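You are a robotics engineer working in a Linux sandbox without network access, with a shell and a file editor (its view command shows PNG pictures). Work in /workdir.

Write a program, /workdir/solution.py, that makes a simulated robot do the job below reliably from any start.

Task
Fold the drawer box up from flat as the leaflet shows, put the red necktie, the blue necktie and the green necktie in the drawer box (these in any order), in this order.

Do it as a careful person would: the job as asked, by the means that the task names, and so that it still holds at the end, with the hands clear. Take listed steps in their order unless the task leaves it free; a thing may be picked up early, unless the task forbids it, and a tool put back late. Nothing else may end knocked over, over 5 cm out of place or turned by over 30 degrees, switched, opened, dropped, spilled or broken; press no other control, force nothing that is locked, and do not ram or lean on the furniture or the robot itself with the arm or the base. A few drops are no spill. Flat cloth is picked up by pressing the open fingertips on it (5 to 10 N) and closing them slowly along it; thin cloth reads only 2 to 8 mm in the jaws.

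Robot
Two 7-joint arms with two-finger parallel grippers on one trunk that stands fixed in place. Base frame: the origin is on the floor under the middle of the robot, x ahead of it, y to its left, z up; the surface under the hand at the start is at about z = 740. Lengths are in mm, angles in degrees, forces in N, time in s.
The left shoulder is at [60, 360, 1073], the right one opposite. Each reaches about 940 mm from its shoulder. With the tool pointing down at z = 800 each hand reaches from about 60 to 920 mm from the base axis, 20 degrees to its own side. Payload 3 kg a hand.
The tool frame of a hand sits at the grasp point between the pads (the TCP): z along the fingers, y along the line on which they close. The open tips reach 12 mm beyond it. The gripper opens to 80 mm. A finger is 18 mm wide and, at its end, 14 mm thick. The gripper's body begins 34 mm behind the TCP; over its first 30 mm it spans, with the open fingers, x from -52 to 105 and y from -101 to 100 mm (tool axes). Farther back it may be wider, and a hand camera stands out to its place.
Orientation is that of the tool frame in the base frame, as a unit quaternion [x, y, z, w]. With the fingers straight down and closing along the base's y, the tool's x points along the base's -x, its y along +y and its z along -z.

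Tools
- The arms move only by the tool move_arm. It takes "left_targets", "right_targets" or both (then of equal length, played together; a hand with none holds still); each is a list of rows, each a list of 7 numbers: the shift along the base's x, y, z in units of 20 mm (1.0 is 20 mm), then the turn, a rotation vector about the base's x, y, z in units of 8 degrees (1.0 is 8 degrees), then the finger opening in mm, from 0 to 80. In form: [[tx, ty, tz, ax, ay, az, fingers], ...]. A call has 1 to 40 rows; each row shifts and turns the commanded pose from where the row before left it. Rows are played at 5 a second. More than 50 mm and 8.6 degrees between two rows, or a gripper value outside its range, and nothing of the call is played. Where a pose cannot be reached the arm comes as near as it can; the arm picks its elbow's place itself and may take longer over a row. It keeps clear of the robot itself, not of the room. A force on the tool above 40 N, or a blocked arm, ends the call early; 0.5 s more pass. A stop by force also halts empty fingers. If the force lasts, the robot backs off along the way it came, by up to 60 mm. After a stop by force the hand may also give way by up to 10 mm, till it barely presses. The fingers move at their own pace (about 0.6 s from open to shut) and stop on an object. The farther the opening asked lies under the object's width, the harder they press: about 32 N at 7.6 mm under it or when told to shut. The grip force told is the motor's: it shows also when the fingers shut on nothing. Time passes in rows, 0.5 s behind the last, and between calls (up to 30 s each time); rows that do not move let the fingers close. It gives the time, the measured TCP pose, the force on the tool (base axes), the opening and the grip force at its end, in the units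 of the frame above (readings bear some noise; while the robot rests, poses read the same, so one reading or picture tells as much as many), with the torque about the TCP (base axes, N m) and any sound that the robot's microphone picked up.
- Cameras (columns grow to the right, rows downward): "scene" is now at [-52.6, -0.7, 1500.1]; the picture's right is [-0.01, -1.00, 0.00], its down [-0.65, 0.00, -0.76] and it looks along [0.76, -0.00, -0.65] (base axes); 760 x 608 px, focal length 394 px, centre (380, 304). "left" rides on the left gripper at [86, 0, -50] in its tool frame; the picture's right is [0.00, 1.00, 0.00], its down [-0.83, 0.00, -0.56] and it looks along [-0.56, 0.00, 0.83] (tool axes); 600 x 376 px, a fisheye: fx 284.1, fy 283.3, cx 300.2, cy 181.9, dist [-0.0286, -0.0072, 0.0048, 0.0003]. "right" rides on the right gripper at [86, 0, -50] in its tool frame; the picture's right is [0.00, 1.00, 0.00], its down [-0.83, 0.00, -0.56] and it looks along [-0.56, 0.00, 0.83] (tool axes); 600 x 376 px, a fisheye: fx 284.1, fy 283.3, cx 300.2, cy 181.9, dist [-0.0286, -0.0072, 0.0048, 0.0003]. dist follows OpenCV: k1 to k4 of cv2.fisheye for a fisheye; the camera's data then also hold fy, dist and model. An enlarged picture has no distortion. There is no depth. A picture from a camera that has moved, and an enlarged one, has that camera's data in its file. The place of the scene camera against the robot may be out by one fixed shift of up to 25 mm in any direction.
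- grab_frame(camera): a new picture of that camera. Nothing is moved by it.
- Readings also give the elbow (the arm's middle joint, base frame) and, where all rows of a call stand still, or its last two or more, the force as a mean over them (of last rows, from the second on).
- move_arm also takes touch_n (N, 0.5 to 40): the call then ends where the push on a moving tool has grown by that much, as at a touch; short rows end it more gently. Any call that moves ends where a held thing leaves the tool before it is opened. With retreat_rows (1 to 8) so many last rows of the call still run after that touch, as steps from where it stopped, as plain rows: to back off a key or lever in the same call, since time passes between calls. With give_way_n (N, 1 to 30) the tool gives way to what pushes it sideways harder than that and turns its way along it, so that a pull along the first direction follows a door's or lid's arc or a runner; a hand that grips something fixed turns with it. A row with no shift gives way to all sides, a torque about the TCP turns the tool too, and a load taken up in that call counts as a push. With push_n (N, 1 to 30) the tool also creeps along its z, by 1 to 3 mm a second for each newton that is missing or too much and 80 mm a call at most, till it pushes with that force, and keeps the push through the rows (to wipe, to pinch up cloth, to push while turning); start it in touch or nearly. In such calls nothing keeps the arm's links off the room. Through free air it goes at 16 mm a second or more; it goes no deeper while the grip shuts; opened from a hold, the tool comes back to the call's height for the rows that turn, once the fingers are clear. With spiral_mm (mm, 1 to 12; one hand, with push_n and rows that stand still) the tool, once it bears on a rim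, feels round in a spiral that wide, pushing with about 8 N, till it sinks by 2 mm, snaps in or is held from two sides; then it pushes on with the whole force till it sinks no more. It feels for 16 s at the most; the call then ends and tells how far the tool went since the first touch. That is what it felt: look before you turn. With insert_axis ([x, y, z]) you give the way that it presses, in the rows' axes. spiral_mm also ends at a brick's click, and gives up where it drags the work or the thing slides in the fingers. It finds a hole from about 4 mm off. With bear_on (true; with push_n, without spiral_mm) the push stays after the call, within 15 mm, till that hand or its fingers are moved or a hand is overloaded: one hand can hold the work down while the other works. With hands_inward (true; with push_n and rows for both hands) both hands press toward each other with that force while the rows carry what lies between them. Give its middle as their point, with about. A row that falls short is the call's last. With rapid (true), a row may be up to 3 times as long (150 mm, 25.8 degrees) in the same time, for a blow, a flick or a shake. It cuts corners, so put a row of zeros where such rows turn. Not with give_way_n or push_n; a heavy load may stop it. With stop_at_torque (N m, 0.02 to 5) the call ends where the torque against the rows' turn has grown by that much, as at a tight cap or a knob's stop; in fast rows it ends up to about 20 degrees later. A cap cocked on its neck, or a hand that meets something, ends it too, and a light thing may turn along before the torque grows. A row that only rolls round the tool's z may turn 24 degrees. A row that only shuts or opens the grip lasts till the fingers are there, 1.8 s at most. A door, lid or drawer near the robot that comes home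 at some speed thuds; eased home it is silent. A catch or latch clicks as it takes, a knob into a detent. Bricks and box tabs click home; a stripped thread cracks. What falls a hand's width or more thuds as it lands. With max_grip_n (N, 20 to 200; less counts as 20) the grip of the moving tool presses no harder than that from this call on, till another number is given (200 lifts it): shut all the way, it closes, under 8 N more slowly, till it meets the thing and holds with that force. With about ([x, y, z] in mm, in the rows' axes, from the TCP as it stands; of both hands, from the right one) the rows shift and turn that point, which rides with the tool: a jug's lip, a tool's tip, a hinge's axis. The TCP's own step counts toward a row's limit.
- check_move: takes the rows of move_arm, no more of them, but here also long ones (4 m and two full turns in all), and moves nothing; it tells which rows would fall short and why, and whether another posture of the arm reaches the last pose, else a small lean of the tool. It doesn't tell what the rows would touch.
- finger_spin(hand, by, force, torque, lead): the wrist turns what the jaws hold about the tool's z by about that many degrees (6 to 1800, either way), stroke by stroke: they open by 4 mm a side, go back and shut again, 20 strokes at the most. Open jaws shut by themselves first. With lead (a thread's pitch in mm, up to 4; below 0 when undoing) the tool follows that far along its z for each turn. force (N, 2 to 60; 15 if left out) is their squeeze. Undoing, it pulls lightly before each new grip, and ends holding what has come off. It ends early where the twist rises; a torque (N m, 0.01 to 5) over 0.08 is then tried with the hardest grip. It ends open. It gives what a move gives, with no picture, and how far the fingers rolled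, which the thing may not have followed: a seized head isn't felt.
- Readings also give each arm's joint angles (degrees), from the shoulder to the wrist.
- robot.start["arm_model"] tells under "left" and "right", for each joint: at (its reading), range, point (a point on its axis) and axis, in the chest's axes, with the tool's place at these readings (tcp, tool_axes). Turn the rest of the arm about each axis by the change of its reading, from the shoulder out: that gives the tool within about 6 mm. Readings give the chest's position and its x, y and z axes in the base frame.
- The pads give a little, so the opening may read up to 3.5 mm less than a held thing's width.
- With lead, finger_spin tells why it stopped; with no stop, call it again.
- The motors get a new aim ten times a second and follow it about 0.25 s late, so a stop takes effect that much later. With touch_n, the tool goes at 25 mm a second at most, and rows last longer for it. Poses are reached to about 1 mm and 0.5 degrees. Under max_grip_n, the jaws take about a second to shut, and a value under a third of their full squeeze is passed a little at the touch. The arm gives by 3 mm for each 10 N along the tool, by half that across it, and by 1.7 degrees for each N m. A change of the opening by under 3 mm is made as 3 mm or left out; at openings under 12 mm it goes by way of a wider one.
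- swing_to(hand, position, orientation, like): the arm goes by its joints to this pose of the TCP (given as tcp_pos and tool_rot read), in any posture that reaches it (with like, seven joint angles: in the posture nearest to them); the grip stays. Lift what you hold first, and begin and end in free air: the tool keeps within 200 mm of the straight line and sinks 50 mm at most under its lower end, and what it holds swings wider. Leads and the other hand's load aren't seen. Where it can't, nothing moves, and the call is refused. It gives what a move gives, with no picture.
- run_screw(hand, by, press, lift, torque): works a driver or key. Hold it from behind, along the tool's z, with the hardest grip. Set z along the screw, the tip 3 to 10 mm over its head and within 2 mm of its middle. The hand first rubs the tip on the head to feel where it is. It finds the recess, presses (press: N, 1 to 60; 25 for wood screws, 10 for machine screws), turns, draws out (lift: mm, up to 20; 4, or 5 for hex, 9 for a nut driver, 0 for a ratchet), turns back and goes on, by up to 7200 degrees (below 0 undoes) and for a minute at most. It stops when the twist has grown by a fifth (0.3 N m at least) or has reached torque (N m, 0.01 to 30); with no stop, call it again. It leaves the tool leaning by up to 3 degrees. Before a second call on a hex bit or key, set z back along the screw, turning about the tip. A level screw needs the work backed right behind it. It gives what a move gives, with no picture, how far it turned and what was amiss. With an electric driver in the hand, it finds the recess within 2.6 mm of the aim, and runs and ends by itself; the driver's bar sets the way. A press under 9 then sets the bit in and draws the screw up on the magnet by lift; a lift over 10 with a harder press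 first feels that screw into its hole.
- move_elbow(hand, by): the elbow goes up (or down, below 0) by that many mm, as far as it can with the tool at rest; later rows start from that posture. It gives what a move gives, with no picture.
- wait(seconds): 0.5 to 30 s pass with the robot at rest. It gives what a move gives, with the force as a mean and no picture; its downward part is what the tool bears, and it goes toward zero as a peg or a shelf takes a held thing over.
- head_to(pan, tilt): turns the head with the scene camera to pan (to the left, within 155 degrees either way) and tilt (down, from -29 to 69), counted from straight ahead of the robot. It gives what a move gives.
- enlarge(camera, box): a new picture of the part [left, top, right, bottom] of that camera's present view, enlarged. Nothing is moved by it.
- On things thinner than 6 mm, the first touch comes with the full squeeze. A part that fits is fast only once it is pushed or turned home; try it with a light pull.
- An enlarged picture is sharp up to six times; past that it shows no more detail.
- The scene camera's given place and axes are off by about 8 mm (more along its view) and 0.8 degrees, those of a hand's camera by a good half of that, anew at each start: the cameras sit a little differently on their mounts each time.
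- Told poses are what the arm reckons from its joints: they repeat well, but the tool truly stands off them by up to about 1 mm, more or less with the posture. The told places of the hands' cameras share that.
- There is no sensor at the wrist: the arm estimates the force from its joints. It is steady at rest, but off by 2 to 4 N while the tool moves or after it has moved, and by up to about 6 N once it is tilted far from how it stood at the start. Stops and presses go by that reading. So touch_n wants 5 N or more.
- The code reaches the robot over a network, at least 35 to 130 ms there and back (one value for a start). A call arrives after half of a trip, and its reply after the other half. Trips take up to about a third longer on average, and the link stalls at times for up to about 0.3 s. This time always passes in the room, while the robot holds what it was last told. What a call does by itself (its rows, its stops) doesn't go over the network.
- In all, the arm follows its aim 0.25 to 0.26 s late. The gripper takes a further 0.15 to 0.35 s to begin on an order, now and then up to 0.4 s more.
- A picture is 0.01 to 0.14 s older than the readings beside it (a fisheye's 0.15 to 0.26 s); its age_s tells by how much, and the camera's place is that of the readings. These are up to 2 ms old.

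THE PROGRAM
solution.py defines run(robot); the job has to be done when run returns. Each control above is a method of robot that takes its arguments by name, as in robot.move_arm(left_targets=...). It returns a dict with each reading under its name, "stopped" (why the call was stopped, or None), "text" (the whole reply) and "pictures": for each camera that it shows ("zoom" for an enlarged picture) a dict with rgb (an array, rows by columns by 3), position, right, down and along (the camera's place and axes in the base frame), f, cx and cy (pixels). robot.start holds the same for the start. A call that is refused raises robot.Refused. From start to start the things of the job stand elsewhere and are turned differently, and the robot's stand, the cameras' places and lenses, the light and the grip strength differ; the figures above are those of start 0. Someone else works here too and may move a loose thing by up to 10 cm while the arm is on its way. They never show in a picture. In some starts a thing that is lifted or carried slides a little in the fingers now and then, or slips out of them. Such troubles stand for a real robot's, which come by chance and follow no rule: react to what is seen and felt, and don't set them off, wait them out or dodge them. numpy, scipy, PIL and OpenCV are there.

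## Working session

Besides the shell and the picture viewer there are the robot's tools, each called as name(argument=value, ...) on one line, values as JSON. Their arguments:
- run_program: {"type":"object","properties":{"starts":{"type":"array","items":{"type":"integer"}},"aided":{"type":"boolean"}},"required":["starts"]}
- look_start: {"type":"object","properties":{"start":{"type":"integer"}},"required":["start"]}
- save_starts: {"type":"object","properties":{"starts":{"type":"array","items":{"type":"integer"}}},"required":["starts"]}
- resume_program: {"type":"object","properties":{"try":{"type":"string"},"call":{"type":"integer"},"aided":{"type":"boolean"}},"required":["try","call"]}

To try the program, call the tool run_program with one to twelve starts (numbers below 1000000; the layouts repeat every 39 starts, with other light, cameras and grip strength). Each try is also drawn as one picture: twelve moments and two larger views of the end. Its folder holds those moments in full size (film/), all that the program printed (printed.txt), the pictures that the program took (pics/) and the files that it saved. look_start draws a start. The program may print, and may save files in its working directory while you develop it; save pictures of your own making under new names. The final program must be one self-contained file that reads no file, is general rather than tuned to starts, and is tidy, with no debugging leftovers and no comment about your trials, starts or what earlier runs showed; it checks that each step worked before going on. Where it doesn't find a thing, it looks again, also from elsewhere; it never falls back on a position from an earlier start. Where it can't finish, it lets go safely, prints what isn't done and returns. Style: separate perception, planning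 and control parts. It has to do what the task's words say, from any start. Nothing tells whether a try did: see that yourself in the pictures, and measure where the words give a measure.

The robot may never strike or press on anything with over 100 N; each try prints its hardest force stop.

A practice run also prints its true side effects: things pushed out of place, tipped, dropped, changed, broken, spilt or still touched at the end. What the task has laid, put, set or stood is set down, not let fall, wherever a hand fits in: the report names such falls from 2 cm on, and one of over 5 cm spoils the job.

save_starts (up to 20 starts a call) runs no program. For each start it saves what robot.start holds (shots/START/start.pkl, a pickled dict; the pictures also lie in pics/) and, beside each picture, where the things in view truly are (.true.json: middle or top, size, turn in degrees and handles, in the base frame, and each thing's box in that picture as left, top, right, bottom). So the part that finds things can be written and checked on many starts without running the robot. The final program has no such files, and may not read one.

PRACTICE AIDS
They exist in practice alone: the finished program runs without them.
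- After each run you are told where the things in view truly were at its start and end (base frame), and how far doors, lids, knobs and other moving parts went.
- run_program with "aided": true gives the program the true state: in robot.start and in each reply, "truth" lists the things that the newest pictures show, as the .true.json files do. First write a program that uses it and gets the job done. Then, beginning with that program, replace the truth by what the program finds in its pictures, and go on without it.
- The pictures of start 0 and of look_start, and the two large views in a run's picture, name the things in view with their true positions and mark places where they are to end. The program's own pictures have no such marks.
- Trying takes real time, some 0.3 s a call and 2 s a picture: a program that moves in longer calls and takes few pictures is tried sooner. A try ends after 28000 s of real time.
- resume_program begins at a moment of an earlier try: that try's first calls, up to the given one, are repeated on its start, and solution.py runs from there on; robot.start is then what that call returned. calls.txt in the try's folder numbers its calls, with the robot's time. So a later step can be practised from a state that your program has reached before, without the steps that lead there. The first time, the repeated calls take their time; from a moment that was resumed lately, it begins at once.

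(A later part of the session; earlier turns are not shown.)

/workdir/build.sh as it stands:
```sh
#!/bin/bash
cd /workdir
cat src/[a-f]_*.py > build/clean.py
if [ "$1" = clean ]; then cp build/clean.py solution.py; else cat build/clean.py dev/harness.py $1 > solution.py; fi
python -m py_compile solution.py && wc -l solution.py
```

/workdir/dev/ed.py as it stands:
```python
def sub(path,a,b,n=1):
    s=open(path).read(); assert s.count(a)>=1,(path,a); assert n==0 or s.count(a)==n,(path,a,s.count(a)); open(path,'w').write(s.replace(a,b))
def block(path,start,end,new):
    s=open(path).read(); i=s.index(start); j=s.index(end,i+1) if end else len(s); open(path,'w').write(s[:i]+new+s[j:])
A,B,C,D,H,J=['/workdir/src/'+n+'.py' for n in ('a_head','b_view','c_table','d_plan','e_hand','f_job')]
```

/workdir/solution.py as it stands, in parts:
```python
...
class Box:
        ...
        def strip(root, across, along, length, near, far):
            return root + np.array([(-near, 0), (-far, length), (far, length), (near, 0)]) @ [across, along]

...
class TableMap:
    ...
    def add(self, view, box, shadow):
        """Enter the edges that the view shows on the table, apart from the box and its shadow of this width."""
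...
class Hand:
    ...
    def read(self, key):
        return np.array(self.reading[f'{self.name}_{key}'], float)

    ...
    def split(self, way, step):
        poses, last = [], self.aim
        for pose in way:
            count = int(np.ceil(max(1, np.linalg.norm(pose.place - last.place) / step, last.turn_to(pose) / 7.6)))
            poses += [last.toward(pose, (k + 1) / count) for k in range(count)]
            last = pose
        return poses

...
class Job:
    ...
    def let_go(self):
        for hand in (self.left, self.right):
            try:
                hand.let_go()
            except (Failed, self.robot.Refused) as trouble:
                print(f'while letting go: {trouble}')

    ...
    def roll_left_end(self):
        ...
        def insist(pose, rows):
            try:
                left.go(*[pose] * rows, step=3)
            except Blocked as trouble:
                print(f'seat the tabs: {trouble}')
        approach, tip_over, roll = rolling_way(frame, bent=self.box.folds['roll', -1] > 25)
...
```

View /workdir/runs/060_start73/film.png

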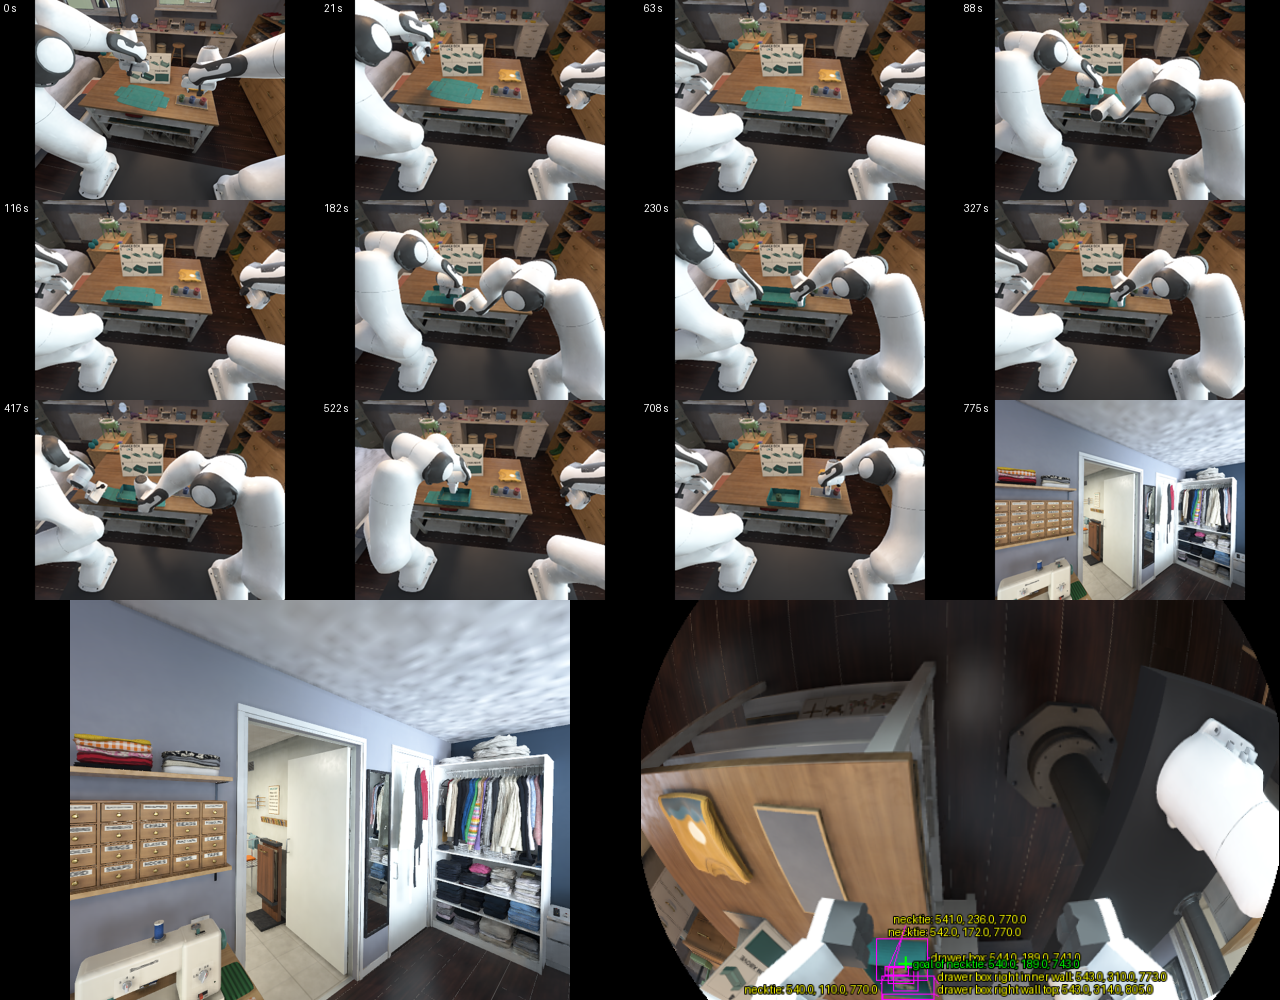

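```bash
cd /workdir && python - <<'E'
exec(open('dev/ed.py').read())
s=open(J).read()
if "except (Failed, self.robot.Refused) as trouble:\n                print(f'while letting go" not in s:
    sub(J,"""            except Blocked as trouble:
                print(f'while letting go: {trouble}')""","""            except (Failed, self.robot.Refused) as trouble:
                print(f'while letting go: {trouble}')""")
E
./build.sh clean && python - <<'E'
import ast,re,collections
src=open('/workdir/solution.py').read(); t=ast.parse(src)
words=collections.Counter(re.findall(r'\w+',src))
defs=set()
for n in ast.walk(t):
    if isinstance(n,(ast.FunctionDef,ast.ClassDef)): defs.add(n.name)
    if isinstance(n,ast.Name) and isinstance(n.ctx,ast.Store): defs.add(n.id)
    if isinstance(n,ast.Attribute) and isinstance(n.ctx,ast.Store): defs.add(n.attr)
    if isinstance(n,ast.arg): defs.add(n.arg)
    if isinstance(n,ast.alias): defs.add(n.asname or n.name)
print('used once:',[d for d in defs if words[d]<2])
print('longest line',max(map(len,src.split('\n'))))
print('suspects:',[(i+1,l.strip()) for i,l in enumerate(src.split('\n')) if re.search(r'truth|open\(|pickle|imwrite|debug|TODO|aided|start \d',l)])
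for i,l in enumerate(src.split('\n')):
    if '#' in l: print(i+1,l[l.index('#'):])
E
```

```text
1324 solution.py
used once: ['run']
longest line 120
suspects: []
14 # the robot's own stand reaches this far at table height
16 # The cut of the blank, measured to the middle of the card.
18 # creases of the long walls
20 # creases of the ears
21 # creases of the outer end walls
23 # each end wall locks with so many clicks
28 # ties are sought this far in from the table's edge, short of the leaflet's green drawings
77 # ---------------------------------------------------------------- perception
401 # log(red / green) and log(blue / green) of what lies on the table.
506 # ---------------------------------------------------------------- planning
509 # from the TCP back to the wrist
510 # the wrist's range from its shoulder, seen from above
512 # the hands pass over the box and the ties at this height
513 # here the right hand has one finger on a long wall and one clear of the ear
771 # ---------------------------------------------------------------- control
```

run_program(starts=[101,215,333,447,562,678,791,904,1018,1137,1250,1364])

```text
start 101: the program ran to its end; ended at 734 s after 324 calls; force stops 0; side effects: none; picture: runs/061_start101/film.png
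truly, at the start (base frame, mm): drawer box middle [543.0, 139.0, 741.0], turned -122.0 degrees; necktie middle [553.0, -148.0, 776.0], turned -108.0 degrees; drawer box inside top [546.0, 137.0, 743.0], turned -122.0 degrees; necktie middle [525.0, -235.0, 776.0], turned -38.0 degrees; necktie middle [496.0, -322.0, 776.0], turned 32.0 degrees; necktie board middle [525.0, -235.0, 744.0], turned 162.0 degrees; drawer box back wall middle [630.0, 84.0, 741.0], turned to 0.0 degrees (shut 90.0, open 0.0); drawer box front wall middle [456.0, 194.0, 741.0], turned to 0.0 degrees (shut 90.0, open 0.0); drawer box left outer wall middle [629.0, 274.0, 741.0], turned to 0.0 degrees (shut 90.0, open 0.0); drawer box left back ear middle [713.0, 217.0, 741.0], turned to 0.0 degrees (shut 90.0, open 0.0); small yellow t-shirt middle [806.0, -323.0, 751.0], its own corners (two of the hem, then the upper outer ends) [[778.0, -215.0, 754.0], [854.0, -215.0, 748.0], [873.0, -293.0, 749.0], [741.0, -295.0, 751.0]], the middle of its top edge [801.0, -213.0, 750.0], 27% lying open; drawer box right outer wall middle [457.0, 4.0, 741.0], turned to 0.0 degrees (shut 90.0, open 0.0); drawer box left wall top middle [647.0, 303.0, 741.0], turned to 0.0 degrees (shut 90.0, open 0.0); drawer box right back ear middle [545.0, -48.0, 741.0], turned to 0.0 degrees (shut 90.0, open 0.0); drawer box left front ear middle [541.0, 326.0, 741.0], turned to 0.0 degrees (shut 90.0, open 0.0); drawer box right wall top middle [439.0, -26.0, 741.0], turned to 0.0 degrees (shut 90.0, open 0.0)
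truly, at the end (base frame, mm): drawer box middle [497.0, 198.0, 741.0], turned 89.0 degrees; necktie middle [498.0, 246.0, 770.0], turned -108.0 degrees; drawer box inside top [493.0, 198.0, 743.0], turned 89.0 degrees; necktie middle [496.0, 185.0, 770.0], turned -38.0 degrees; necktie middle [495.0, 119.0, 770.0], turned 32.0 degrees; necktie board middle [524.0, -235.0, 744.0], turned 162.0 degrees; drawer box right wall top middle [498.0, 323.0, 804.0], turned to 90.6 degrees (shut 90.0, open 0.0); drawer box right back ear middle [459.0, 324.0, 772.0], turned to 89.6 degrees (shut 90.0, open 0.0); drawer box right outer wall middle [498.0, 326.0, 773.0], turned to 89.6 degrees (shut 90.0, open 0.0); drawer box right inner wall middle [498.0, 319.0, 773.0], turned to 88.7 degrees (shut 90.0, open 0.0); drawer box right front ear middle [538.0, 323.0, 772.0], turned to 89.6 degrees (shut 90.0, open 0.0)
truly, parts that move: drawer box back wall turns from 90 (shut) to 0 (open) degrees: 0 at the start, 0 to 135.5 on the way, 90.1 at the end; drawer box front wall turns from 90 (shut) to 0 (open) degrees: 0 at the start, 0 to 135.3 on the way, 89.9 at the end; drawer box left outer wall turns from 90 (shut) to 0 (open) degrees: 0 at the start, -0.1 to 90.5 on the way, 89.6 at the end; drawer box left back ear turns from 90 (shut) to 0 (open) degrees: 0 at the start, -0.3 to 144.9 on the way, 89.6 at the end; drawer box right outer wall turns from 90 (shut) to 0 (open) degrees: 0 at the start, 0 to 90.4 on the way, 89.6 at the end; drawer box left wall top turns from 90 (shut) to 0 (open) degrees: 0 at the start, -0.2 to 99.3 on the way, 90.3 at the end; drawer box right back ear turns from 90 (shut) to 0 (open) degrees: 0 at the start, -2.2 to 144.7 on the way,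 89.6 at the end; drawer box left front ear turns from 90 (shut) to 0 (open) degrees: 0 at the start, -1.9 to 145.1 on the way, 89.6 at the end

start 215: the program ran to its end; ended at 763 s after 344 calls; force stops 0; side effects: none; picture: runs/061_start215/film.png
truly, at the start (base frame, mm): drawer box middle [646.0, 211.0, 741.0], turned -99.0 degrees; necktie middle [635.0, -327.0, 776.0], turned 62.0 degrees; drawer box inside top [650.0, 210.0, 743.0], turned -99.0 degrees; necktie middle [679.0, -246.0, 776.0], turned 132.0 degrees; necktie middle [722.0, -165.0, 776.0], turned -158.0 degrees; drawer box front wall middle [544.0, 226.0, 741.0], turned to 0.0 degrees (shut 90.0, open 0.0); drawer box right front ear middle [522.0, 70.0, 741.0], turned to 0.0 degrees (shut 90.0, open 0.0); drawer box left front ear middle [569.0, 381.0, 741.0], turned to 0.0 degrees (shut 90.0, open 0.0); drawer box right outer wall middle [622.0, 53.0, 741.0], turned to 0.0 degrees (shut 90.0, open 0.0); drawer box left outer wall middle [670.0, 369.0, 741.0], turned to 0.0 degrees (shut 90.0, open 0.0); drawer box right wall top middle [617.0, 18.0, 741.0], turned to 0.0 degrees (shut 90.0, open 0.0); drawer box back wall middle [748.0, 195.0, 741.0], turned to 0.0 degrees (shut 90.0, open 0.0); drawer box left wall top middle [675.0, 403.0, 741.0], turned to 0.0 degrees (shut 90.0, open 0.0); drawer box right inner wall middle [612.0, -16.0, 741.0], turned to 0.0 degrees (shut 90.0, open 0.0); necktie board middle [679.0, -246.0, 744.0], turned -28.0 degrees; drawer box right back ear middle [723.0, 40.0, 741.0], turned to 0.0 degrees (shut 90.0, open 0.0)
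truly, at the end (base frame, mm): drawer box middle [544.0, 190.0, 741.0], turned 90.0 degrees; necktie middle [543.0, 111.0, 770.0], turned 62.0 degrees; drawer box inside top [540.0, 190.0, 743.0], turned 90.0 degrees; necktie middle [543.0, 174.0, 770.0], turned 132.0 degrees; necktie middle [543.0, 239.0, 770.0], turned -158.0 degrees; necktie board middle [679.0, -246.0, 744.0], turned -28.0 degrees; drawer box right back ear middle [505.0, 315.0, 772.0], turned to 89.6 degrees (shut 90.0, open 0.0); drawer box right wall top middle [544.0, 315.0, 805.0], turned to 90.2 degrees (shut 90.0, open 0.0); drawer box right outer wall middle [544.0, 318.0, 773.0], turned to 89.6 degrees (shut 90.0, open 0.0); drawer box right inner wall middle [544.0, 311.0, 773.0], turned to 89.2 degrees (shut 90.0, open 0.0)
truly, parts that move: drawer box front wall turns from 90 (shut) to 0 (open) degrees: 0 at the start, 0 to 135.1 on the way, 89.9 at the end; drawer box right front ear turns from 90 (shut) to 0 (open) degrees: 0 at the start, 0 to 145.4 on the way, 89.6 at the end; drawer box left front ear turns from 90 (shut) to 0 (open) degrees: 0 at the start, -1.6 to 145.1 on the way, 89.6 at the end; drawer box right outer wall turns from 90 (shut) to 0 (open) degrees: 0 at the start, 0 to 90.4 on the way, 89.6 at the end; drawer box left outer wall turns from 90 (shut) to 0 (open) degrees: 0 at the start, -0.2 to 90.6 on the way, 89.6 at the end; drawer box right wall top turns from 90 (shut) to 0 (open) degrees: 0 at the start, -0.2 to 99.3 on the way, 90.2 at the end; drawer box back wall turns from 90 (shut) to 0 (open) degrees: 0 at the start, 0 to 135.2 on the way, 90 at the end; drawer box left wall top turns from 90 (shut) to 0 (open) degrees: 0 at the start, -0.2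 to 99 on the way, 90.3 at the end

start 333: the program ran to its end; ended at 794 s after 356 calls; force stops 0; side effects: none; picture: runs/061_start333/film.png
truly, at the start (base frame, mm): drawer box middle [543.0, 206.0, 741.0], turned -87.0 degrees; necktie middle [537.0, -153.0, 776.0], turned -75.0 degrees; drawer box inside top [547.0, 207.0, 743.0], turned -87.0 degrees; necktie middle [561.0, -242.0, 776.0], turned -5.0 degrees; necktie middle [585.0, -331.0, 776.0], turned 65.0 degrees; necktie board middle [561.0, -242.0, 744.0], turned -165.0 degrees; small yellow t-shirt middle [806.0, -323.0, 751.0], its own corners (two of the hem, then the upper outer ends) [[778.0, -215.0, 754.0], [854.0, -215.0, 748.0], [873.0, -293.0, 749.0], [741.0, -295.0, 751.0]], the middle of its top edge [801.0, -213.0, 750.0], 27% lying open; drawer box front wall middle [440.0, 201.0, 741.0], turned to 0.0 degrees (shut 90.0, open 0.0); drawer box back wall middle [646.0, 212.0, 741.0], turned to 0.0 degrees (shut 90.0, open 0.0); drawer box right outer wall middle [552.0, 47.0, 741.0], turned to 0.0 degrees (shut 90.0, open 0.0); drawer box right inner wall middle [555.0, -22.0, 741.0], turned to 0.0 degrees (shut 90.0, open 0.0); drawer box right front ear middle [450.0, 44.0, 741.0], turned to 0.0 degrees (shut 90.0, open 0.0); drawer box right wall top middle [553.0, 12.0, 741.0], turned to 0.0 degrees (shut 90.0, open 0.0); drawer box right back ear middle [653.0, 55.0, 741.0], turned to 0.0 degrees (shut 90.0, open 0.0); drawer box leaflet middle [827.0, 122.0, 873.0], turned -107.0 degrees; drawer box left outer wall middle [534.0, 366.0, 741.0], turned to 0.0 degrees (shut 90.0, open 0.0)
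truly, at the end (base frame, mm): drawer box middle [496.0, 200.0, 741.0], turned 90.0 degrees; necktie middle [494.0, 251.0, 770.0], turned -75.0 degrees; drawer box inside top [492.0, 200.0, 743.0], turned 90.0 degrees; necktie middle [494.0, 189.0, 770.0], turned -6.0 degrees; necktie middle [495.0, 124.0, 770.0], turned 65.0 degrees; necktie board middle [560.0, -242.0, 744.0], turned -165.0 degrees; drawer box right wall top middle [496.0, 325.0, 805.0], turned to 90.3 degrees (shut 90.0, open 0.0); drawer box right back ear middle [457.0, 325.0, 772.0], turned to 89.6 degrees (shut 90.0, open 0.0); drawer box right outer wall middle [496.0, 328.0, 773.0], turned to 89.6 degrees (shut 90.0, open 0.0); drawer box right inner wall middle [496.0, 321.0, 773.0], turned to 89.0 degrees (shut 90.0, open 0.0); drawer box right front ear middle [536.0, 325.0, 772.0], turned to 89.6 degrees (shut 90.0, open 0.0)
truly, parts that move: drawer box front wall turns from 90 (shut) to 0 (open) degrees: 0 at the start, 0 to 135.5 on the way, 89.9 at the end; drawer box back wall turns from 90 (shut) to 0 (open) degrees: 0 at the start, 0 to 135.7 on the way, 90 at the end; drawer box right outer wall turns from 90 (shut) to 0 (open) degrees: 0 at the start, -0.4 to 90.4 on the way, 89.6 at the end; drawer box right inner wall turns from 90 (shut) to 0 (open) degrees: 0 at the start, 0 to 111.8 on the way, 89 at the end; drawer box right front ear turns from 90 (shut) to 0 (open) degrees: 0 at the start, 0 to 145.1 on the way, 89.6 at the end; drawer box right wall top turns from 90 (shut) to 0 (open) degrees: 0 at the start, -0.2 to 99.3 on the way, 90.3 at the end; drawer box right back ear turns from 90 (shut) to 0 (open) degrees: 0 at the start, -2.5 to 145 on the way, 89.6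 at the end; drawer box left outer wall turns from 90 (shut) to 0 (open) degrees: 0 at the start, -0.4 to 90.4 on the way, 89.6 at the end
raise an end wall: the left hand fell short

start 447: the program ran to its end; ended at 773 s after 344 calls; force stops 0; side effects: none; picture: runs/061_start447/film.png
truly, at the start (base frame, mm): drawer box middle [702.0, 306.0, 741.0], turned -75.0 degrees; necktie middle [790.0, -172.0, 776.0], turned 173.0 degrees; drawer box inside top [706.0, 307.0, 743.0], turned -75.0 degrees; necktie middle [698.0, -161.0, 776.0], turned -117.0 degrees; necktie middle [607.0, -151.0, 776.0], turned -47.0 degrees; necktie board middle [698.0, -161.0, 744.0], turned 83.0 degrees; drawer box front wall middle [603.0, 280.0, 741.0], turned to 0.0 degrees (shut 90.0, open 0.0); drawer box left front ear middle [564.0, 433.0, 741.0], turned to 0.0 degrees (shut 90.0, open 0.0); drawer box right front ear middle [644.0, 128.0, 741.0], turned to 0.0 degrees (shut 90.0, open 0.0); drawer box left outer wall middle [662.0, 461.0, 741.0], turned to 0.0 degrees (shut 90.0, open 0.0); drawer box right outer wall middle [743.0, 151.0, 741.0], turned to 0.0 degrees (shut 90.0, open 0.0); drawer box back wall middle [802.0, 332.0, 741.0], turned to 0.0 degrees (shut 90.0, open 0.0); drawer box left wall top middle [653.0, 495.0, 741.0], turned to 0.0 degrees (shut 90.0, open 0.0); drawer box right wall top middle [752.0, 118.0, 741.0], turned to 0.0 degrees (shut 90.0, open 0.0); drawer box right inner wall middle [760.0, 84.0, 741.0], turned to 0.0 degrees (shut 90.0, open 0.0); drawer box left inner wall middle [645.0, 528.0, 741.0], turned to 0.0 degrees (shut 90.0, open 0.0)
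truly, at the end (base frame, mm): drawer box middle [595.0, 150.0, 741.0], turned 90.0 degrees; necktie middle [595.0, 71.0, 770.0], turned 173.0 degrees; drawer box inside top [591.0, 150.0, 743.0], turned 90.0 degrees; necktie middle [596.0, 137.0, 770.0], turned -117.0 degrees; necktie middle [596.0, 199.0, 770.0], turned -46.0 degrees
truly, parts that move: drawer box front wall turns from 90 (shut) to 0 (open) degrees: 0 at the start, 0 to 135.4 on the way, 89.9 at the end; drawer box left front ear turns from 90 (shut) to 0 (open) degrees: 0 at the start, -2.1 to 144.6 on the way, 89.6 at the end; drawer box right front ear turns from 90 (shut) to 0 (open) degrees: 0 at the start, 0 to 145.1 on the way, 89.6 at the end; drawer box left outer wall turns from 90 (shut) to 0 (open) degrees: 0 at the start, -0.3 to 90.5 on the way, 89.6 at the end; drawer box right outer wall turns from 90 (shut) to 0 (open) degrees: 0 at the start, -0.1 to 90.4 on the way, 89.6 at the end; drawer box back wall turns from 90 (shut) to 0 (open) degrees: 0 at the start, 0 to 135.5 on the way, 90.1 at the end; drawer box left wall top turns from 90 (shut) to 0 (open) degrees: 0 at the start, -0.2 to 99.2 on the way, 89.8 at the end; drawer box right wall top turns from 90 (shut) to 0 (open) degrees: 0 at the start, -0.2 to 99.4 on the way, 90.6 at the end

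start 562: the program ran to its end; ended at 789 s after 359 calls; force stops 0; side effects: none; picture: runs/061_start562/film.png
truly, at the start (base frame, mm): drawer box middle [559.0, 384.0, 741.0], turned -92.0 degrees; necktie middle [582.0, -170.0, 776.0], turned 119.0 degrees; drawer box inside top [563.0, 383.0, 743.0], turned -92.0 degrees; necktie middle [538.0, -90.0, 776.0], turned -171.0 degrees; necktie middle [493.0, -9.0, 776.0], turned -101.0 degrees; drawer box front wall middle [456.0, 387.0, 741.0], turned to 0.0 degrees (shut 90.0, open 0.0); drawer box left front ear middle [463.0, 544.0, 741.0], turned to 0.0 degrees (shut 90.0, open 0.0); drawer box left outer wall middle [565.0, 543.0, 741.0], turned to 0.0 degrees (shut 90.0, open 0.0); necktie board middle [538.0, -90.0, 744.0], turned 29.0 degrees; drawer box left wall top middle [566.0, 578.0, 741.0], turned to 0.0 degrees (shut 90.0, open 0.0); drawer box back wall middle [662.0, 380.0, 741.0], turned to 0.0 degrees (shut 90.0, open 0.0); drawer box left inner wall middle [567.0, 613.0, 741.0], turned to 0.0 degrees (shut 90.0, open 0.0); drawer box left back ear middle [667.0, 537.0, 741.0], turned to 0.0 degrees (shut 90.0, open 0.0); drawer box right front ear middle [452.0, 230.0, 741.0], turned to 0.0 degrees (shut 90.0, open 0.0); drawer box right outer wall middle [554.0, 224.0, 741.0], turned to 0.0 degrees (shut 90.0, open 0.0); drawer box right inner wall middle [551.0, 155.0, 741.0], turned to 0.0 degrees (shut 90.0, open 0.0)
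truly, at the end (base frame, mm): drawer box middle [446.0, 259.0, 741.0], turned 90.0 degrees; necktie middle [446.0, 182.0, 770.0], turned 115.0 degrees; drawer box inside top [442.0, 259.0, 743.0], turned 90.0 degrees; necktie middle [445.0, 244.0, 770.0], turned -176.0 degrees; necktie middle [445.0, 308.0, 770.0], turned -106.0 degrees; drawer box right wall top middle [446.0, 384.0, 804.0], turned to 90.6 degrees (shut 90.0, open 0.0); drawer box right back ear middle [407.0, 384.0, 772.0], turned to 89.6 degrees (shut 90.0, open 0.0); drawer box right outer wall middle [446.0, 388.0, 773.0], turned to 89.6 degrees (shut 90.0, open 0.0); drawer box right inner wall middle [446.0, 381.0, 773.0], turned to 88.8 degrees (shut 90.0, open 0.0); drawer box right front ear middle [485.0, 384.0, 772.0], turned to 89.6 degrees (shut 90.0, open 0.0); drawer box back wall middle [375.0, 259.0, 773.0], turned to 90.0 degrees (shut 90.0, open 0.0)
truly, parts that move: drawer box front wall turns from 90 (shut) to 0 (open) degrees: 0 at the start, 0 to 135.2 on the way, 90 at the end; drawer box left front ear turns from 90 (shut) to 0 (open) degrees: 0 at the start, -1.7 to 145.2 on the way, 89.6 at the end; drawer box left outer wall turns from 90 (shut) to 0 (open) degrees: 0 at the start, -1.7 to 90.5 on the way, 89.6 at the end; drawer box left wall top turns from 90 (shut) to 0 (open) degrees: 0 at the start, -0.2 to 99.2 on the way, 90.4 at the end; drawer box back wall turns from 90 (shut) to 0 (open) degrees: 0 at the start, 0 to 135.3 on the way, 90 at the end; drawer box left inner wall turns from 90 (shut) to 0 (open) degrees: 0 at the start, 0 to 109 on the way, 89 at the end; drawer box left back ear turns from 90 (shut) to 0 (open) degrees: 0 at the start, -0.2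 to 145.1 on the way, 89.6 at the end; drawer box right front ear turns from 90 (shut) to 0 (open) degrees: 0 at the start, -0.3 to 145.3 on the way, 89.6 at the end

start 678: the program ran to its end; ended at 735 s after 334 calls; force stops 0; side effects: none; picture: runs/061_start678/film.png
truly, at the start (base frame, mm): drawer box middle [704.0, 213.0, 741.0], turned -80.0 degrees; necktie middle [698.0, -253.0, 776.0], turned 126.0 degrees; drawer box inside top [708.0, 214.0, 743.0], turned -80.0 degrees; necktie middle [644.0, -179.0, 776.0], turned -164.0 degrees; necktie middle [590.0, -104.0, 776.0], turned -94.0 degrees; drawer box front wall middle [602.0, 195.0, 741.0], turned to 0.0 degrees (shut 90.0, open 0.0); drawer box left front ear middle [576.0, 350.0, 741.0], turned to 0.0 degrees (shut 90.0, open 0.0); necktie board middle [644.0, -179.0, 744.0], turned 36.0 degrees; drawer box left outer wall middle [676.0, 371.0, 741.0], turned to 0.0 degrees (shut 90.0, open 0.0); drawer box left wall top middle [670.0, 405.0, 741.0], turned to 0.0 degrees (shut 90.0, open 0.0); drawer box right front ear middle [631.0, 40.0, 741.0], turned to 0.0 degrees (shut 90.0, open 0.0); drawer box left inner wall middle [664.0, 439.0, 741.0], turned to 0.0 degrees (shut 90.0, open 0.0); drawer box right outer wall middle [732.0, 55.0, 741.0], turned to 0.0 degrees (shut 90.0, open 0.0); drawer box back wall middle [805.0, 231.0, 741.0], turned to 0.0 degrees (shut 90.0, open 0.0); drawer box left back ear middle [776.0, 386.0, 741.0], turned to 0.0 degrees (shut 90.0, open 0.0); drawer box right wall top middle [738.0, 21.0, 741.0], turned to 0.0 degrees (shut 90.0, open 0.0)
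truly, at the end (base frame, mm): drawer box middle [592.0, 151.0, 741.0], turned 90.0 degrees; necktie middle [590.0, 73.0, 770.0], turned 126.0 degrees; drawer box inside top [588.0, 151.0, 743.0], turned 90.0 degrees; necktie middle [590.0, 140.0, 770.0], turned -164.0 degrees; necktie middle [590.0, 201.0, 770.0], turned -94.0 degrees; necktie board middle [644.0, -179.0, 744.0], turned 36.0 degrees
truly, parts that move: drawer box front wall turns from 90 (shut) to 0 (open) degrees: 0 at the start, 0 to 134.8 on the way, 89.9 at the end; drawer box left front ear turns from 90 (shut) to 0 (open) degrees: 0 at the start, -1.1 to 145.2 on the way, 89.6 at the end; drawer box left outer wall turns from 90 (shut) to 0 (open) degrees: 0 at the start, 0 to 90.5 on the way, 89.6 at the end; drawer box left wall top turns from 90 (shut) to 0 (open) degrees: 0 at the start, -0.2 to 99.4 on the way, 90.1 at the end; drawer box right front ear turns from 90 (shut) to 0 (open) degrees: 0 at the start, -0.1 to 144.9 on the way, 89.6 at the end; drawer box left inner wall turns from 90 (shut) to 0 (open) degrees: 0 at the start, 0 to 108 on the way, 89.3 at the end; drawer box right outer wall turns from 90 (shut) to 0 (open) degrees: 0 at the start, 0 to 90.4 on the way, 89.6 at the end; drawer box back wall turns from 90 (shut) to 0 (open) degrees: 0 at the start, 0 to 135.1 on the way, 90.1 at the end

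start 791: the program ran to its end; ended at 808 s after 366 calls; force stops 0; side effects: none; picture: runs/061_start791/film.png
truly, at the start (base frame, mm): drawer box middle [706.0, 303.0, 741.0], turned -110.0 degrees; necktie middle [704.0, -235.0, 776.0], turned 106.0 degrees; drawer box inside top [710.0, 301.0, 743.0], turned -110.0 degrees; necktie middle [679.0, -146.0, 776.0], turned 176.0 degrees; necktie middle [653.0, -58.0, 776.0], turned -114.0 degrees; drawer box right front ear middle [557.0, 189.0, 741.0], turned to 0.0 degrees (shut 90.0, open 0.0); drawer box front wall middle [609.0, 338.0, 741.0], turned to 0.0 degrees (shut 90.0, open 0.0); drawer box right outer wall middle [652.0, 152.0, 741.0], turned to 0.0 degrees (shut 90.0, open 0.0); drawer box right wall top middle [640.0, 119.0, 741.0], turned to 0.0 degrees (shut 90.0, open 0.0); necktie board middle [679.0, -146.0, 744.0], turned 16.0 degrees; drawer box right inner wall middle [628.0, 87.0, 741.0], turned to 0.0 degrees (shut 90.0, open 0.0); drawer box right back ear middle [748.0, 120.0, 741.0], turned to 0.0 degrees (shut 90.0, open 0.0); drawer box back wall middle [803.0, 268.0, 741.0], turned to 0.0 degrees (shut 90.0, open 0.0); drawer box left front ear middle [664.0, 485.0, 741.0], turned to 0.0 degrees (shut 90.0, open 0.0); drawer box left outer wall middle [760.0, 453.0, 741.0], turned to 0.0 degrees (shut 90.0, open 0.0); drawer box left wall top middle [772.0, 486.0, 741.0], turned to 0.0 degrees (shut 90.0, open 0.0)
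truly, at the end (base frame, mm): drawer box middle [592.0, 151.0, 741.0], turned 90.0 degrees; necktie middle [590.0, 134.0, 770.0], turned 106.0 degrees; drawer box inside top [588.0, 151.0, 743.0], turned 90.0 degrees; necktie middle [591.0, 200.0, 770.0], turned 176.0 degrees; necktie middle [590.0, 72.0, 770.0], turned -93.0 degrees
truly, parts that move: drawer box right front ear turns from 90 (shut) to 0 (open) degrees: 0 at the start, 0 to 143.9 on the way, 89.6 at the end; drawer box front wall turns from 90 (shut) to 0 (open) degrees: 0 at the start, 0 to 134.7 on the way, 89.7 at the end; drawer box right outer wall turns from 90 (shut) to 0 (open) degrees: 0 at the start, 0 to 90.4 on the way, 89.6 at the end; drawer box right wall top turns from 90 (shut) to 0 (open) degrees: 0 at the start, -0.2 to 99.4 on the way, 90.5 at the end; drawer box right inner wall turns from 90 (shut) to 0 (open) degrees: 0 at the start, 0 to 111.9 on the way, 88.8 at the end; drawer box right back ear turns from 90 (shut) to 0 (open) degrees: 0 at the start, -1.7 to 144.9 on the way, 89.6 at the end; drawer box back wall turns from 90 (shut) to 0 (open) degrees: 0 at the start, 0 to 135.2 on the way, 90 at the end; drawer box left front ear turns from 90 (shut) to 0 (open) degrees: 0 at the start, -1 to 144.6 on the way, 89.6 at the end
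put the green necktie in the box: the right hand has not got the tie

start 904: the program ran to its end; ended at 768 s after 335 calls; force stops 0; side effects: none; picture: runs/061_start904/film.png
truly, at the start (base frame, mm): drawer box middle [603.0, 176.0, 741.0], turned -78.0 degrees; necktie middle [549.0, -349.0, 776.0], turned 91.0 degrees; drawer box inside top [607.0, 177.0, 743.0], turned -78.0 degrees; necktie middle [548.0, -257.0, 776.0], turned 161.0 degrees; necktie middle [546.0, -165.0, 776.0], turned -129.0 degrees; necktie board middle [548.0, -257.0, 744.0], turned 1.0 degrees; drawer box right front ear middle [537.0, 1.0, 741.0], turned to 0.0 degrees (shut 90.0, open 0.0); drawer box right inner wall middle [652.0, -48.0, 741.0], turned to 0.0 degrees (shut 90.0, open 0.0); drawer box front wall middle [502.0, 154.0, 741.0], turned to 0.0 degrees (shut 90.0, open 0.0); drawer box right wall top middle [645.0, -14.0, 741.0], turned to 0.0 degrees (shut 90.0, open 0.0); drawer box left front ear middle [470.0, 308.0, 741.0], turned to 0.0 degrees (shut 90.0, open 0.0); drawer box right outer wall middle [637.0, 20.0, 741.0], turned to 0.0 degrees (shut 90.0, open 0.0); drawer box left outer wall middle [569.0, 332.0, 741.0], turned to 0.0 degrees (shut 90.0, open 0.0); drawer box left wall top middle [561.0, 366.0, 741.0], turned to 0.0 degrees (shut 90.0, open 0.0); drawer box back wall middle [704.0, 198.0, 741.0], turned to 0.0 degrees (shut 90.0, open 0.0); drawer box left inner wall middle [554.0, 400.0, 741.0], turned to 0.0 degrees (shut 90.0, open 0.0)
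truly, at the end (base frame, mm): drawer box middle [499.0, 198.0, 741.0], turned 90.0 degrees; necktie middle [499.0, 119.0, 770.0], turned 91.0 degrees; drawer box inside top [495.0, 198.0, 743.0], turned 90.0 degrees; necktie middle [498.0, 183.0, 770.0], turned 161.0 degrees; necktie middle [500.0, 247.0, 770.0], turned -129.0 degrees; necktie board middle [547.0, -257.0, 744.0], turned 1.0 degrees; drawer box right wall top middle [499.0, 323.0, 805.0], turned to 90.2 degrees (shut 90.0, open 0.0); drawer box right back ear middle [460.0, 323.0, 772.0], turned to 89.6 degrees (shut 90.0, open 0.0); drawer box right outer wall middle [499.0, 326.0, 773.0], turned to 89.6 degrees (shut 90.0, open 0.0); drawer box right inner wall middle [499.0, 319.0, 773.0], turned to 89.1 degrees (shut 90.0, open 0.0); drawer box right front ear middle [539.0, 323.0, 772.0], turned to 89.6 degrees (shut 90.0, open 0.0)
truly, parts that move: drawer box right front ear turns from 90 (shut) to 0 (open) degrees: 0 at the start, -1.2 to 144.7 on the way, 89.6 at the end; drawer box right inner wall turns from 90 (shut) to 0 (open) degrees: 0 at the start, 0 to 109.8 on the way, 89.1 at the end; drawer box front wall turns from 90 (shut) to 0 (open) degrees: 0 at the start, 0 to 135.8 on the way, 89.8 at the end; drawer box right wall top turns from 90 (shut) to 0 (open) degrees: 0 at the start, -0.2 to 99.3 on the way, 90.2 at the end; drawer box left front ear turns from 90 (shut) to 0 (open) degrees: 0 at the start, -2.7 to 144.1 on the way, 89.6 at the end; drawer box right outer wall turns from 90 (shut) to 0 (open) degrees: 0 at the start, -0.1 to 90.4 on the way, 89.6 at the end; drawer box left outer wall turns from 90 (shut) to 0 (open) degrees: 0 at the start, 0 to 90.5 on the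 way, 89.6 at the end; drawer box left wall top turns from 90 (shut) to 0 (open) degrees: 0 at the start, -0.2 to 99.2 on the way, 90.2 at the end

start 1018: the program ran to its end; ended at 766 s after 330 calls; force stops 0; side effects: none; picture: runs/061_start1018/film.png
truly, at the start (base frame, mm): drawer box middle [707.0, 253.0, 741.0], turned -91.0 degrees; necktie middle [753.0, -251.0, 776.0], turned 123.0 degrees; drawer box inside top [711.0, 253.0, 743.0], turned -91.0 degrees; necktie middle [703.0, -174.0, 776.0], turned -167.0 degrees; necktie middle [653.0, -97.0, 776.0], turned -97.0 degrees; drawer box left front ear middle [607.0, 412.0, 741.0], turned to 0.0 degrees (shut 90.0, open 0.0); drawer box front wall middle [603.0, 255.0, 741.0], turned to 0.0 degrees (shut 90.0, open 0.0); drawer box left outer wall middle [709.0, 413.0, 741.0], turned to 0.0 degrees (shut 90.0, open 0.0); drawer box left wall top middle [709.0, 448.0, 741.0], turned to 0.0 degrees (shut 90.0, open 0.0); drawer box left inner wall middle [710.0, 483.0, 741.0], turned to 0.0 degrees (shut 90.0, open 0.0); drawer box left back ear middle [811.0, 409.0, 741.0], turned to 0.0 degrees (shut 90.0, open 0.0); drawer box back wall middle [810.0, 252.0, 741.0], turned to 0.0 degrees (shut 90.0, open 0.0); drawer box right front ear middle [602.0, 98.0, 741.0], turned to 0.0 degrees (shut 90.0, open 0.0); drawer box right outer wall middle [704.0, 93.0, 741.0], turned to 0.0 degrees (shut 90.0, open 0.0); small folded red t-shirt middle [670.0, 308.0, 611.0], turned -89.0 degrees; drawer box right wall top middle [704.0, 59.0, 741.0], turned to 0.0 degrees (shut 90.0, open 0.0)
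truly, at the end (base frame, mm): drawer box middle [594.0, 150.0, 741.0], turned 90.0 degrees; necktie middle [591.0, 68.0, 770.0], turned 123.0 degrees; drawer box inside top [590.0, 150.0, 743.0], turned 90.0 degrees; necktie middle [593.0, 136.0, 770.0], turned -168.0 degrees; necktie middle [592.0, 201.0, 770.0], turned -98.0 degrees
truly, parts that move: drawer box left front ear turns from 90 (shut) to 0 (open) degrees: 0 at the start, -1.5 to 145.4 on the way, 89.6 at the end; drawer box front wall turns from 90 (shut) to 0 (open) degrees: 0 at the start, 0 to 135.1 on the way, 89.8 at the end; drawer box left outer wall turns from 90 (shut) to 0 (open) degrees: 0 at the start, -0.4 to 90.6 on the way, 89.6 at the end; drawer box left wall top turns from 90 (shut) to 0 (open) degrees: 0 at the start, -0.2 to 99.3 on the way, 90.3 at the end; drawer box left inner wall turns from 90 (shut) to 0 (open) degrees: 0 at the start, 0 to 110.2 on the way, 89 at the end; drawer box left back ear turns from 90 (shut) to 0 (open) degrees: 0 at the start, -0.2 to 145.1 on the way, 89.6 at the end; drawer box back wall turns from 90 (shut) to 0 (open) degrees: 0 at the start, 0 to 135.1 on the way, 90 at the end; drawer box right front ear turns from 90 (shut) to 0 (open) degrees: 0 at the start, -0.3 to 145.4 on the way, 89.6 at the end

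start 1137: the program ran to its end; ended at 795 s after 365 calls; force stops 1, the hardest at 40 N; side effects: none; picture: runs/061_start1137/film.png
truly, at the start (base frame, mm): drawer box middle [619.0, 266.0, 741.0], turned -89.0 degrees; necktie middle [488.0, -206.0, 776.0], turned 7.0 degrees; drawer box inside top [623.0, 266.0, 743.0], turned -89.0 degrees; necktie middle [579.0, -194.0, 776.0], turned 77.0 degrees; necktie middle [670.0, -182.0, 776.0], turned 147.0 degrees; drawer box front wall middle [516.0, 263.0, 741.0], turned to 0.0 degrees (shut 90.0, open 0.0); drawer box left outer wall middle [615.0, 426.0, 741.0], turned to 0.0 degrees (shut 90.0, open 0.0); drawer box left front ear middle [514.0, 420.0, 741.0], turned to 0.0 degrees (shut 90.0, open 0.0); drawer box left wall top middle [614.0, 461.0, 741.0], turned to 0.0 degrees (shut 90.0, open 0.0); drawer box back wall middle [722.0, 268.0, 741.0], turned to 0.0 degrees (shut 90.0, open 0.0); necktie board middle [579.0, -194.0, 744.0], turned -83.0 degrees; drawer box left back ear middle [717.0, 425.0, 741.0], turned to 0.0 degrees (shut 90.0, open 0.0); drawer box left inner wall middle [614.0, 495.0, 741.0], turned to 0.0 degrees (shut 90.0, open 0.0); drawer box right outer wall middle [623.0, 106.0, 741.0], turned to 0.0 degrees (shut 90.0, open 0.0); drawer box right front ear middle [521.0, 106.0, 741.0], turned to 0.0 degrees (shut 90.0, open 0.0); drawer box right back ear middle [725.0, 111.0, 741.0], turned to 0.0 degrees (shut 90.0, open 0.0)
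truly, at the end (base frame, mm): drawer box middle [490.0, 211.0, 741.0], turned 88.0 degrees; necktie middle [486.0, 134.0, 770.0], turned 7.0 degrees; drawer box inside top [486.0, 211.0, 743.0], turned 88.0 degrees; necktie middle [487.0, 198.0, 770.0], turned 78.0 degrees; necktie middle [489.0, 259.0, 770.0], turned 148.0 degrees; drawer box right wall top middle [493.0, 337.0, 804.0], turned to 90.7 degrees (shut 90.0, open 0.0); drawer box right back ear middle [454.0, 338.0, 772.0], turned to 89.6 degrees (shut 90.0, open 0.0); necktie board middle [579.0, -194.0, 744.0], turned -83.0 degrees; drawer box right outer wall middle [494.0, 340.0, 773.0], turned to 89.6 degrees (shut 90.0, open 0.0); drawer box right inner wall middle [493.0, 333.0, 773.0], turned to 88.7 degrees (shut 90.0, open 0.0); drawer box right front ear middle [533.0, 335.0, 772.0], turned to 89.6 degrees (shut 90.0, open 0.0)
truly, parts that move: drawer box front wall turns from 90 (shut) to 0 (open) degrees: 0 at the start, 0 to 135.1 on the way, 89.8 at the end; drawer box left outer wall turns from 90 (shut) to 0 (open) degrees: 0 at the start, -0.6 to 90.7 on the way, 89.6 at the end; drawer box left front ear turns from 90 (shut) to 0 (open) degrees: 0 at the start, -1.5 to 145.8 on the way, 89.6 at the end; drawer box left wall top turns from 90 (shut) to 0 (open) degrees: 0 at the start, -0.2 to 99.3 on the way, 90.2 at the end; drawer box back wall turns from 90 (shut) to 0 (open) degrees: 0 at the start, 0 to 134.7 on the way, 90 at the end; drawer box left back ear turns from 90 (shut) to 0 (open) degrees: 0 at the start, -1 to 144.6 on the way, 89.6 at the end; drawer box left inner wall turns from 90 (shut) to 0 (open) degrees: 0 at the start, 0 to 106.9 on the way, 89.2 at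 the end; drawer box right outer wall turns from 90 (shut) to 0 (open) degrees: 0 at the start, -0.4 to 90.4 on the way, 89.6 at the end
fold a long wall up: stopped in row 38 (left hand): the force on the tool passed its limit at 40 N (the readings are from after the stop); the commanded pose is now the measured one

start 1250: the program ran to its end; ended at 781 s after 340 calls; force stops 0; side effects: none; picture: runs/061_start1250/film.png
truly, at the start (base frame, mm): drawer box middle [693.0, 310.0, 741.0], turned -112.0 degrees; necktie middle [731.0, -216.0, 776.0], turned 129.0 degrees; drawer box inside top [697.0, 309.0, 743.0], turned -112.0 degrees; necktie middle [673.0, -144.0, 776.0], turned -161.0 degrees; necktie middle [615.0, -73.0, 776.0], turned -91.0 degrees; drawer box front wall middle [597.0, 349.0, 741.0], turned to 0.0 degrees (shut 90.0, open 0.0); drawer box right front ear middle [539.0, 203.0, 741.0], turned to 0.0 degrees (shut 90.0, open 0.0); drawer box right outer wall middle [633.0, 162.0, 741.0], turned to 0.0 degrees (shut 90.0, open 0.0); drawer box left front ear middle [658.0, 494.0, 741.0], turned to 0.0 degrees (shut 90.0, open 0.0); drawer box right wall top middle [619.0, 130.0, 741.0], turned to 0.0 degrees (shut 90.0, open 0.0); drawer box right inner wall middle [606.0, 98.0, 741.0], turned to 0.0 degrees (shut 90.0, open 0.0); necktie board middle [673.0, -144.0, 744.0], turned 39.0 degrees; drawer box left outer wall middle [753.0, 458.0, 741.0], turned to 0.0 degrees (shut 90.0, open 0.0); drawer box back wall middle [788.0, 271.0, 741.0], turned to 0.0 degrees (shut 90.0, open 0.0); drawer box right back ear middle [728.0, 126.0, 741.0], turned to 0.0 degrees (shut 90.0, open 0.0); small folded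 red t-shirt middle [620.0, 358.0, 611.0], turned -89.0 degrees
truly, at the end (base frame, mm): drawer box middle [544.0, 189.0, 741.0], turned 90.0 degrees; necktie middle [543.0, 109.0, 770.0], turned 129.0 degrees; drawer box inside top [540.0, 189.0, 743.0], turned 90.0 degrees; necktie middle [544.0, 174.0, 770.0], turned -161.0 degrees; necktie middle [544.0, 237.0, 770.0], turned -91.0 degrees; drawer box right back ear middle [505.0, 315.0, 772.0], turned to 89.6 degrees (shut 90.0, open 0.0); drawer box right wall top middle [544.0, 315.0, 805.0], turned to 90.3 degrees (shut 90.0, open 0.0); drawer box right outer wall middle [544.0, 318.0, 773.0], turned to 89.6 degrees (shut 90.0, open 0.0); drawer box right inner wall middle [544.0, 311.0, 773.0], turned to 89.0 degrees (shut 90.0, open 0.0)
truly, parts that move: drawer box front wall turns from 90 (shut) to 0 (open) degrees: 0 at the start, 0 to 135.5 on the way, 89.8 at the end; drawer box right front ear turns from 90 (shut) to 0 (open) degrees: 0 at the start, -0.1 to 144.6 on the way, 89.6 at the end; drawer box right outer wall turns from 90 (shut) to 0 (open) degrees: 0 at the start, 0 to 90.4 on the way, 89.6 at the end; drawer box left front ear turns from 90 (shut) to 0 (open) degrees: 0 at the start, -2.1 to 144.8 on the way, 89.6 at the end; drawer box right wall top turns from 90 (shut) to 0 (open) degrees: 0 at the start, -0.2 to 99.3 on the way, 90.3 at the end; drawer box right inner wall turns from 90 (shut) to 0 (open) degrees: 0 at the start, 0 to 111.1 on the way, 89 at the end; drawer box left outer wall turns from 90 (shut) to 0 (open) degrees: 0 at the start, -0.2 to 90.7 on the way, 89.6 at the end; drawer box back wall turns from 90 (shut) to 0 (open) degrees: 0 at the start, 0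 to 135.3 on the way, 90.1 at the end

start 1364: the program ran to its end; ended at 763 s after 344 calls; force stops 0; side effects: none; picture: runs/061_start1364/film.png
truly, at the start (base frame, mm): drawer box middle [712.0, 377.0, 741.0], turned -74.0 degrees; necktie middle [611.0, -47.0, 776.0], turned 1.0 degrees; drawer box inside top [715.0, 378.0, 743.0], turned -74.0 degrees; necktie middle [703.0, -45.0, 776.0], turned 71.0 degrees; necktie middle [795.0, -43.0, 776.0], turned 141.0 degrees; necktie board middle [703.0, -45.0, 744.0], turned -89.0 degrees; drawer box front wall middle [612.0, 350.0, 741.0], turned to 0.0 degrees (shut 90.0, open 0.0); drawer box left front ear middle [571.0, 501.0, 741.0], turned to 0.0 degrees (shut 90.0, open 0.0); drawer box right front ear middle [656.0, 198.0, 741.0], turned to 0.0 degrees (shut 90.0, open 0.0); drawer box left outer wall middle [669.0, 531.0, 741.0], turned to 0.0 degrees (shut 90.0, open 0.0); drawer box right inner wall middle [773.0, 156.0, 741.0], turned to 0.0 degrees (shut 90.0, open 0.0); drawer box left wall top middle [659.0, 565.0, 741.0], turned to 0.0 degrees (shut 90.0, open 0.0); drawer box right wall top middle [764.0, 190.0, 741.0], turned to 0.0 degrees (shut 90.0, open 0.0); drawer box left inner wall middle [650.0, 598.0, 741.0], turned to 0.0 degrees (shut 90.0, open 0.0); drawer box right outer wall middle [754.0, 223.0, 741.0], turned to 0.0 degrees (shut 90.0, open 0.0)
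truly, at the end (base frame, mm): drawer box middle [593.0, 171.0, 741.0], turned 90.0 degrees; necktie middle [593.0, 89.0, 770.0], turned 1.0 degrees; drawer box inside top [589.0, 171.0, 743.0], turned 90.0 degrees; necktie middle [593.0, 155.0, 770.0], turned 86.0 degrees; necktie middle [594.0, 220.0, 770.0], turned -173.0 degrees
truly, parts that move: drawer box front wall turns from 90 (shut) to 0 (open) degrees: 0 at the start, 0 to 136.3 on the way, 89.8 at the end; drawer box left front ear turns from 90 (shut) to 0 (open) degrees: 0 at the start, -3.5 to 144.5 on the way, 89.6 at the end; drawer box right front ear turns from 90 (shut) to 0 (open) degrees: 0 at the start, -3.5 to 144.3 on the way, 89.6 at the end; drawer box left outer wall turns from 90 (shut) to 0 (open) degrees: 0 at the start, -0.1 to 90.8 on the way, 89.6 at the end; drawer box right inner wall turns from 90 (shut) to 0 (open) degrees: 0 at the start, 0 to 109.8 on the way, 88.7 at the end; drawer box left wall top turns from 90 (shut) to 0 (open) degrees: 0 at the start, -0.2 to 99.5 on the way, 90.5 at the end; drawer box right wall top turns from 90 (shut) to 0 (open) degrees: 0 at the start, -0.2 to 99.1 on the way, 90.6 at the end; drawer box left inner wall turns from 90 (shut) to 0 (open) degrees: 0 at the start, 0 to 109.8 on the way, 88.9 at the end
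```

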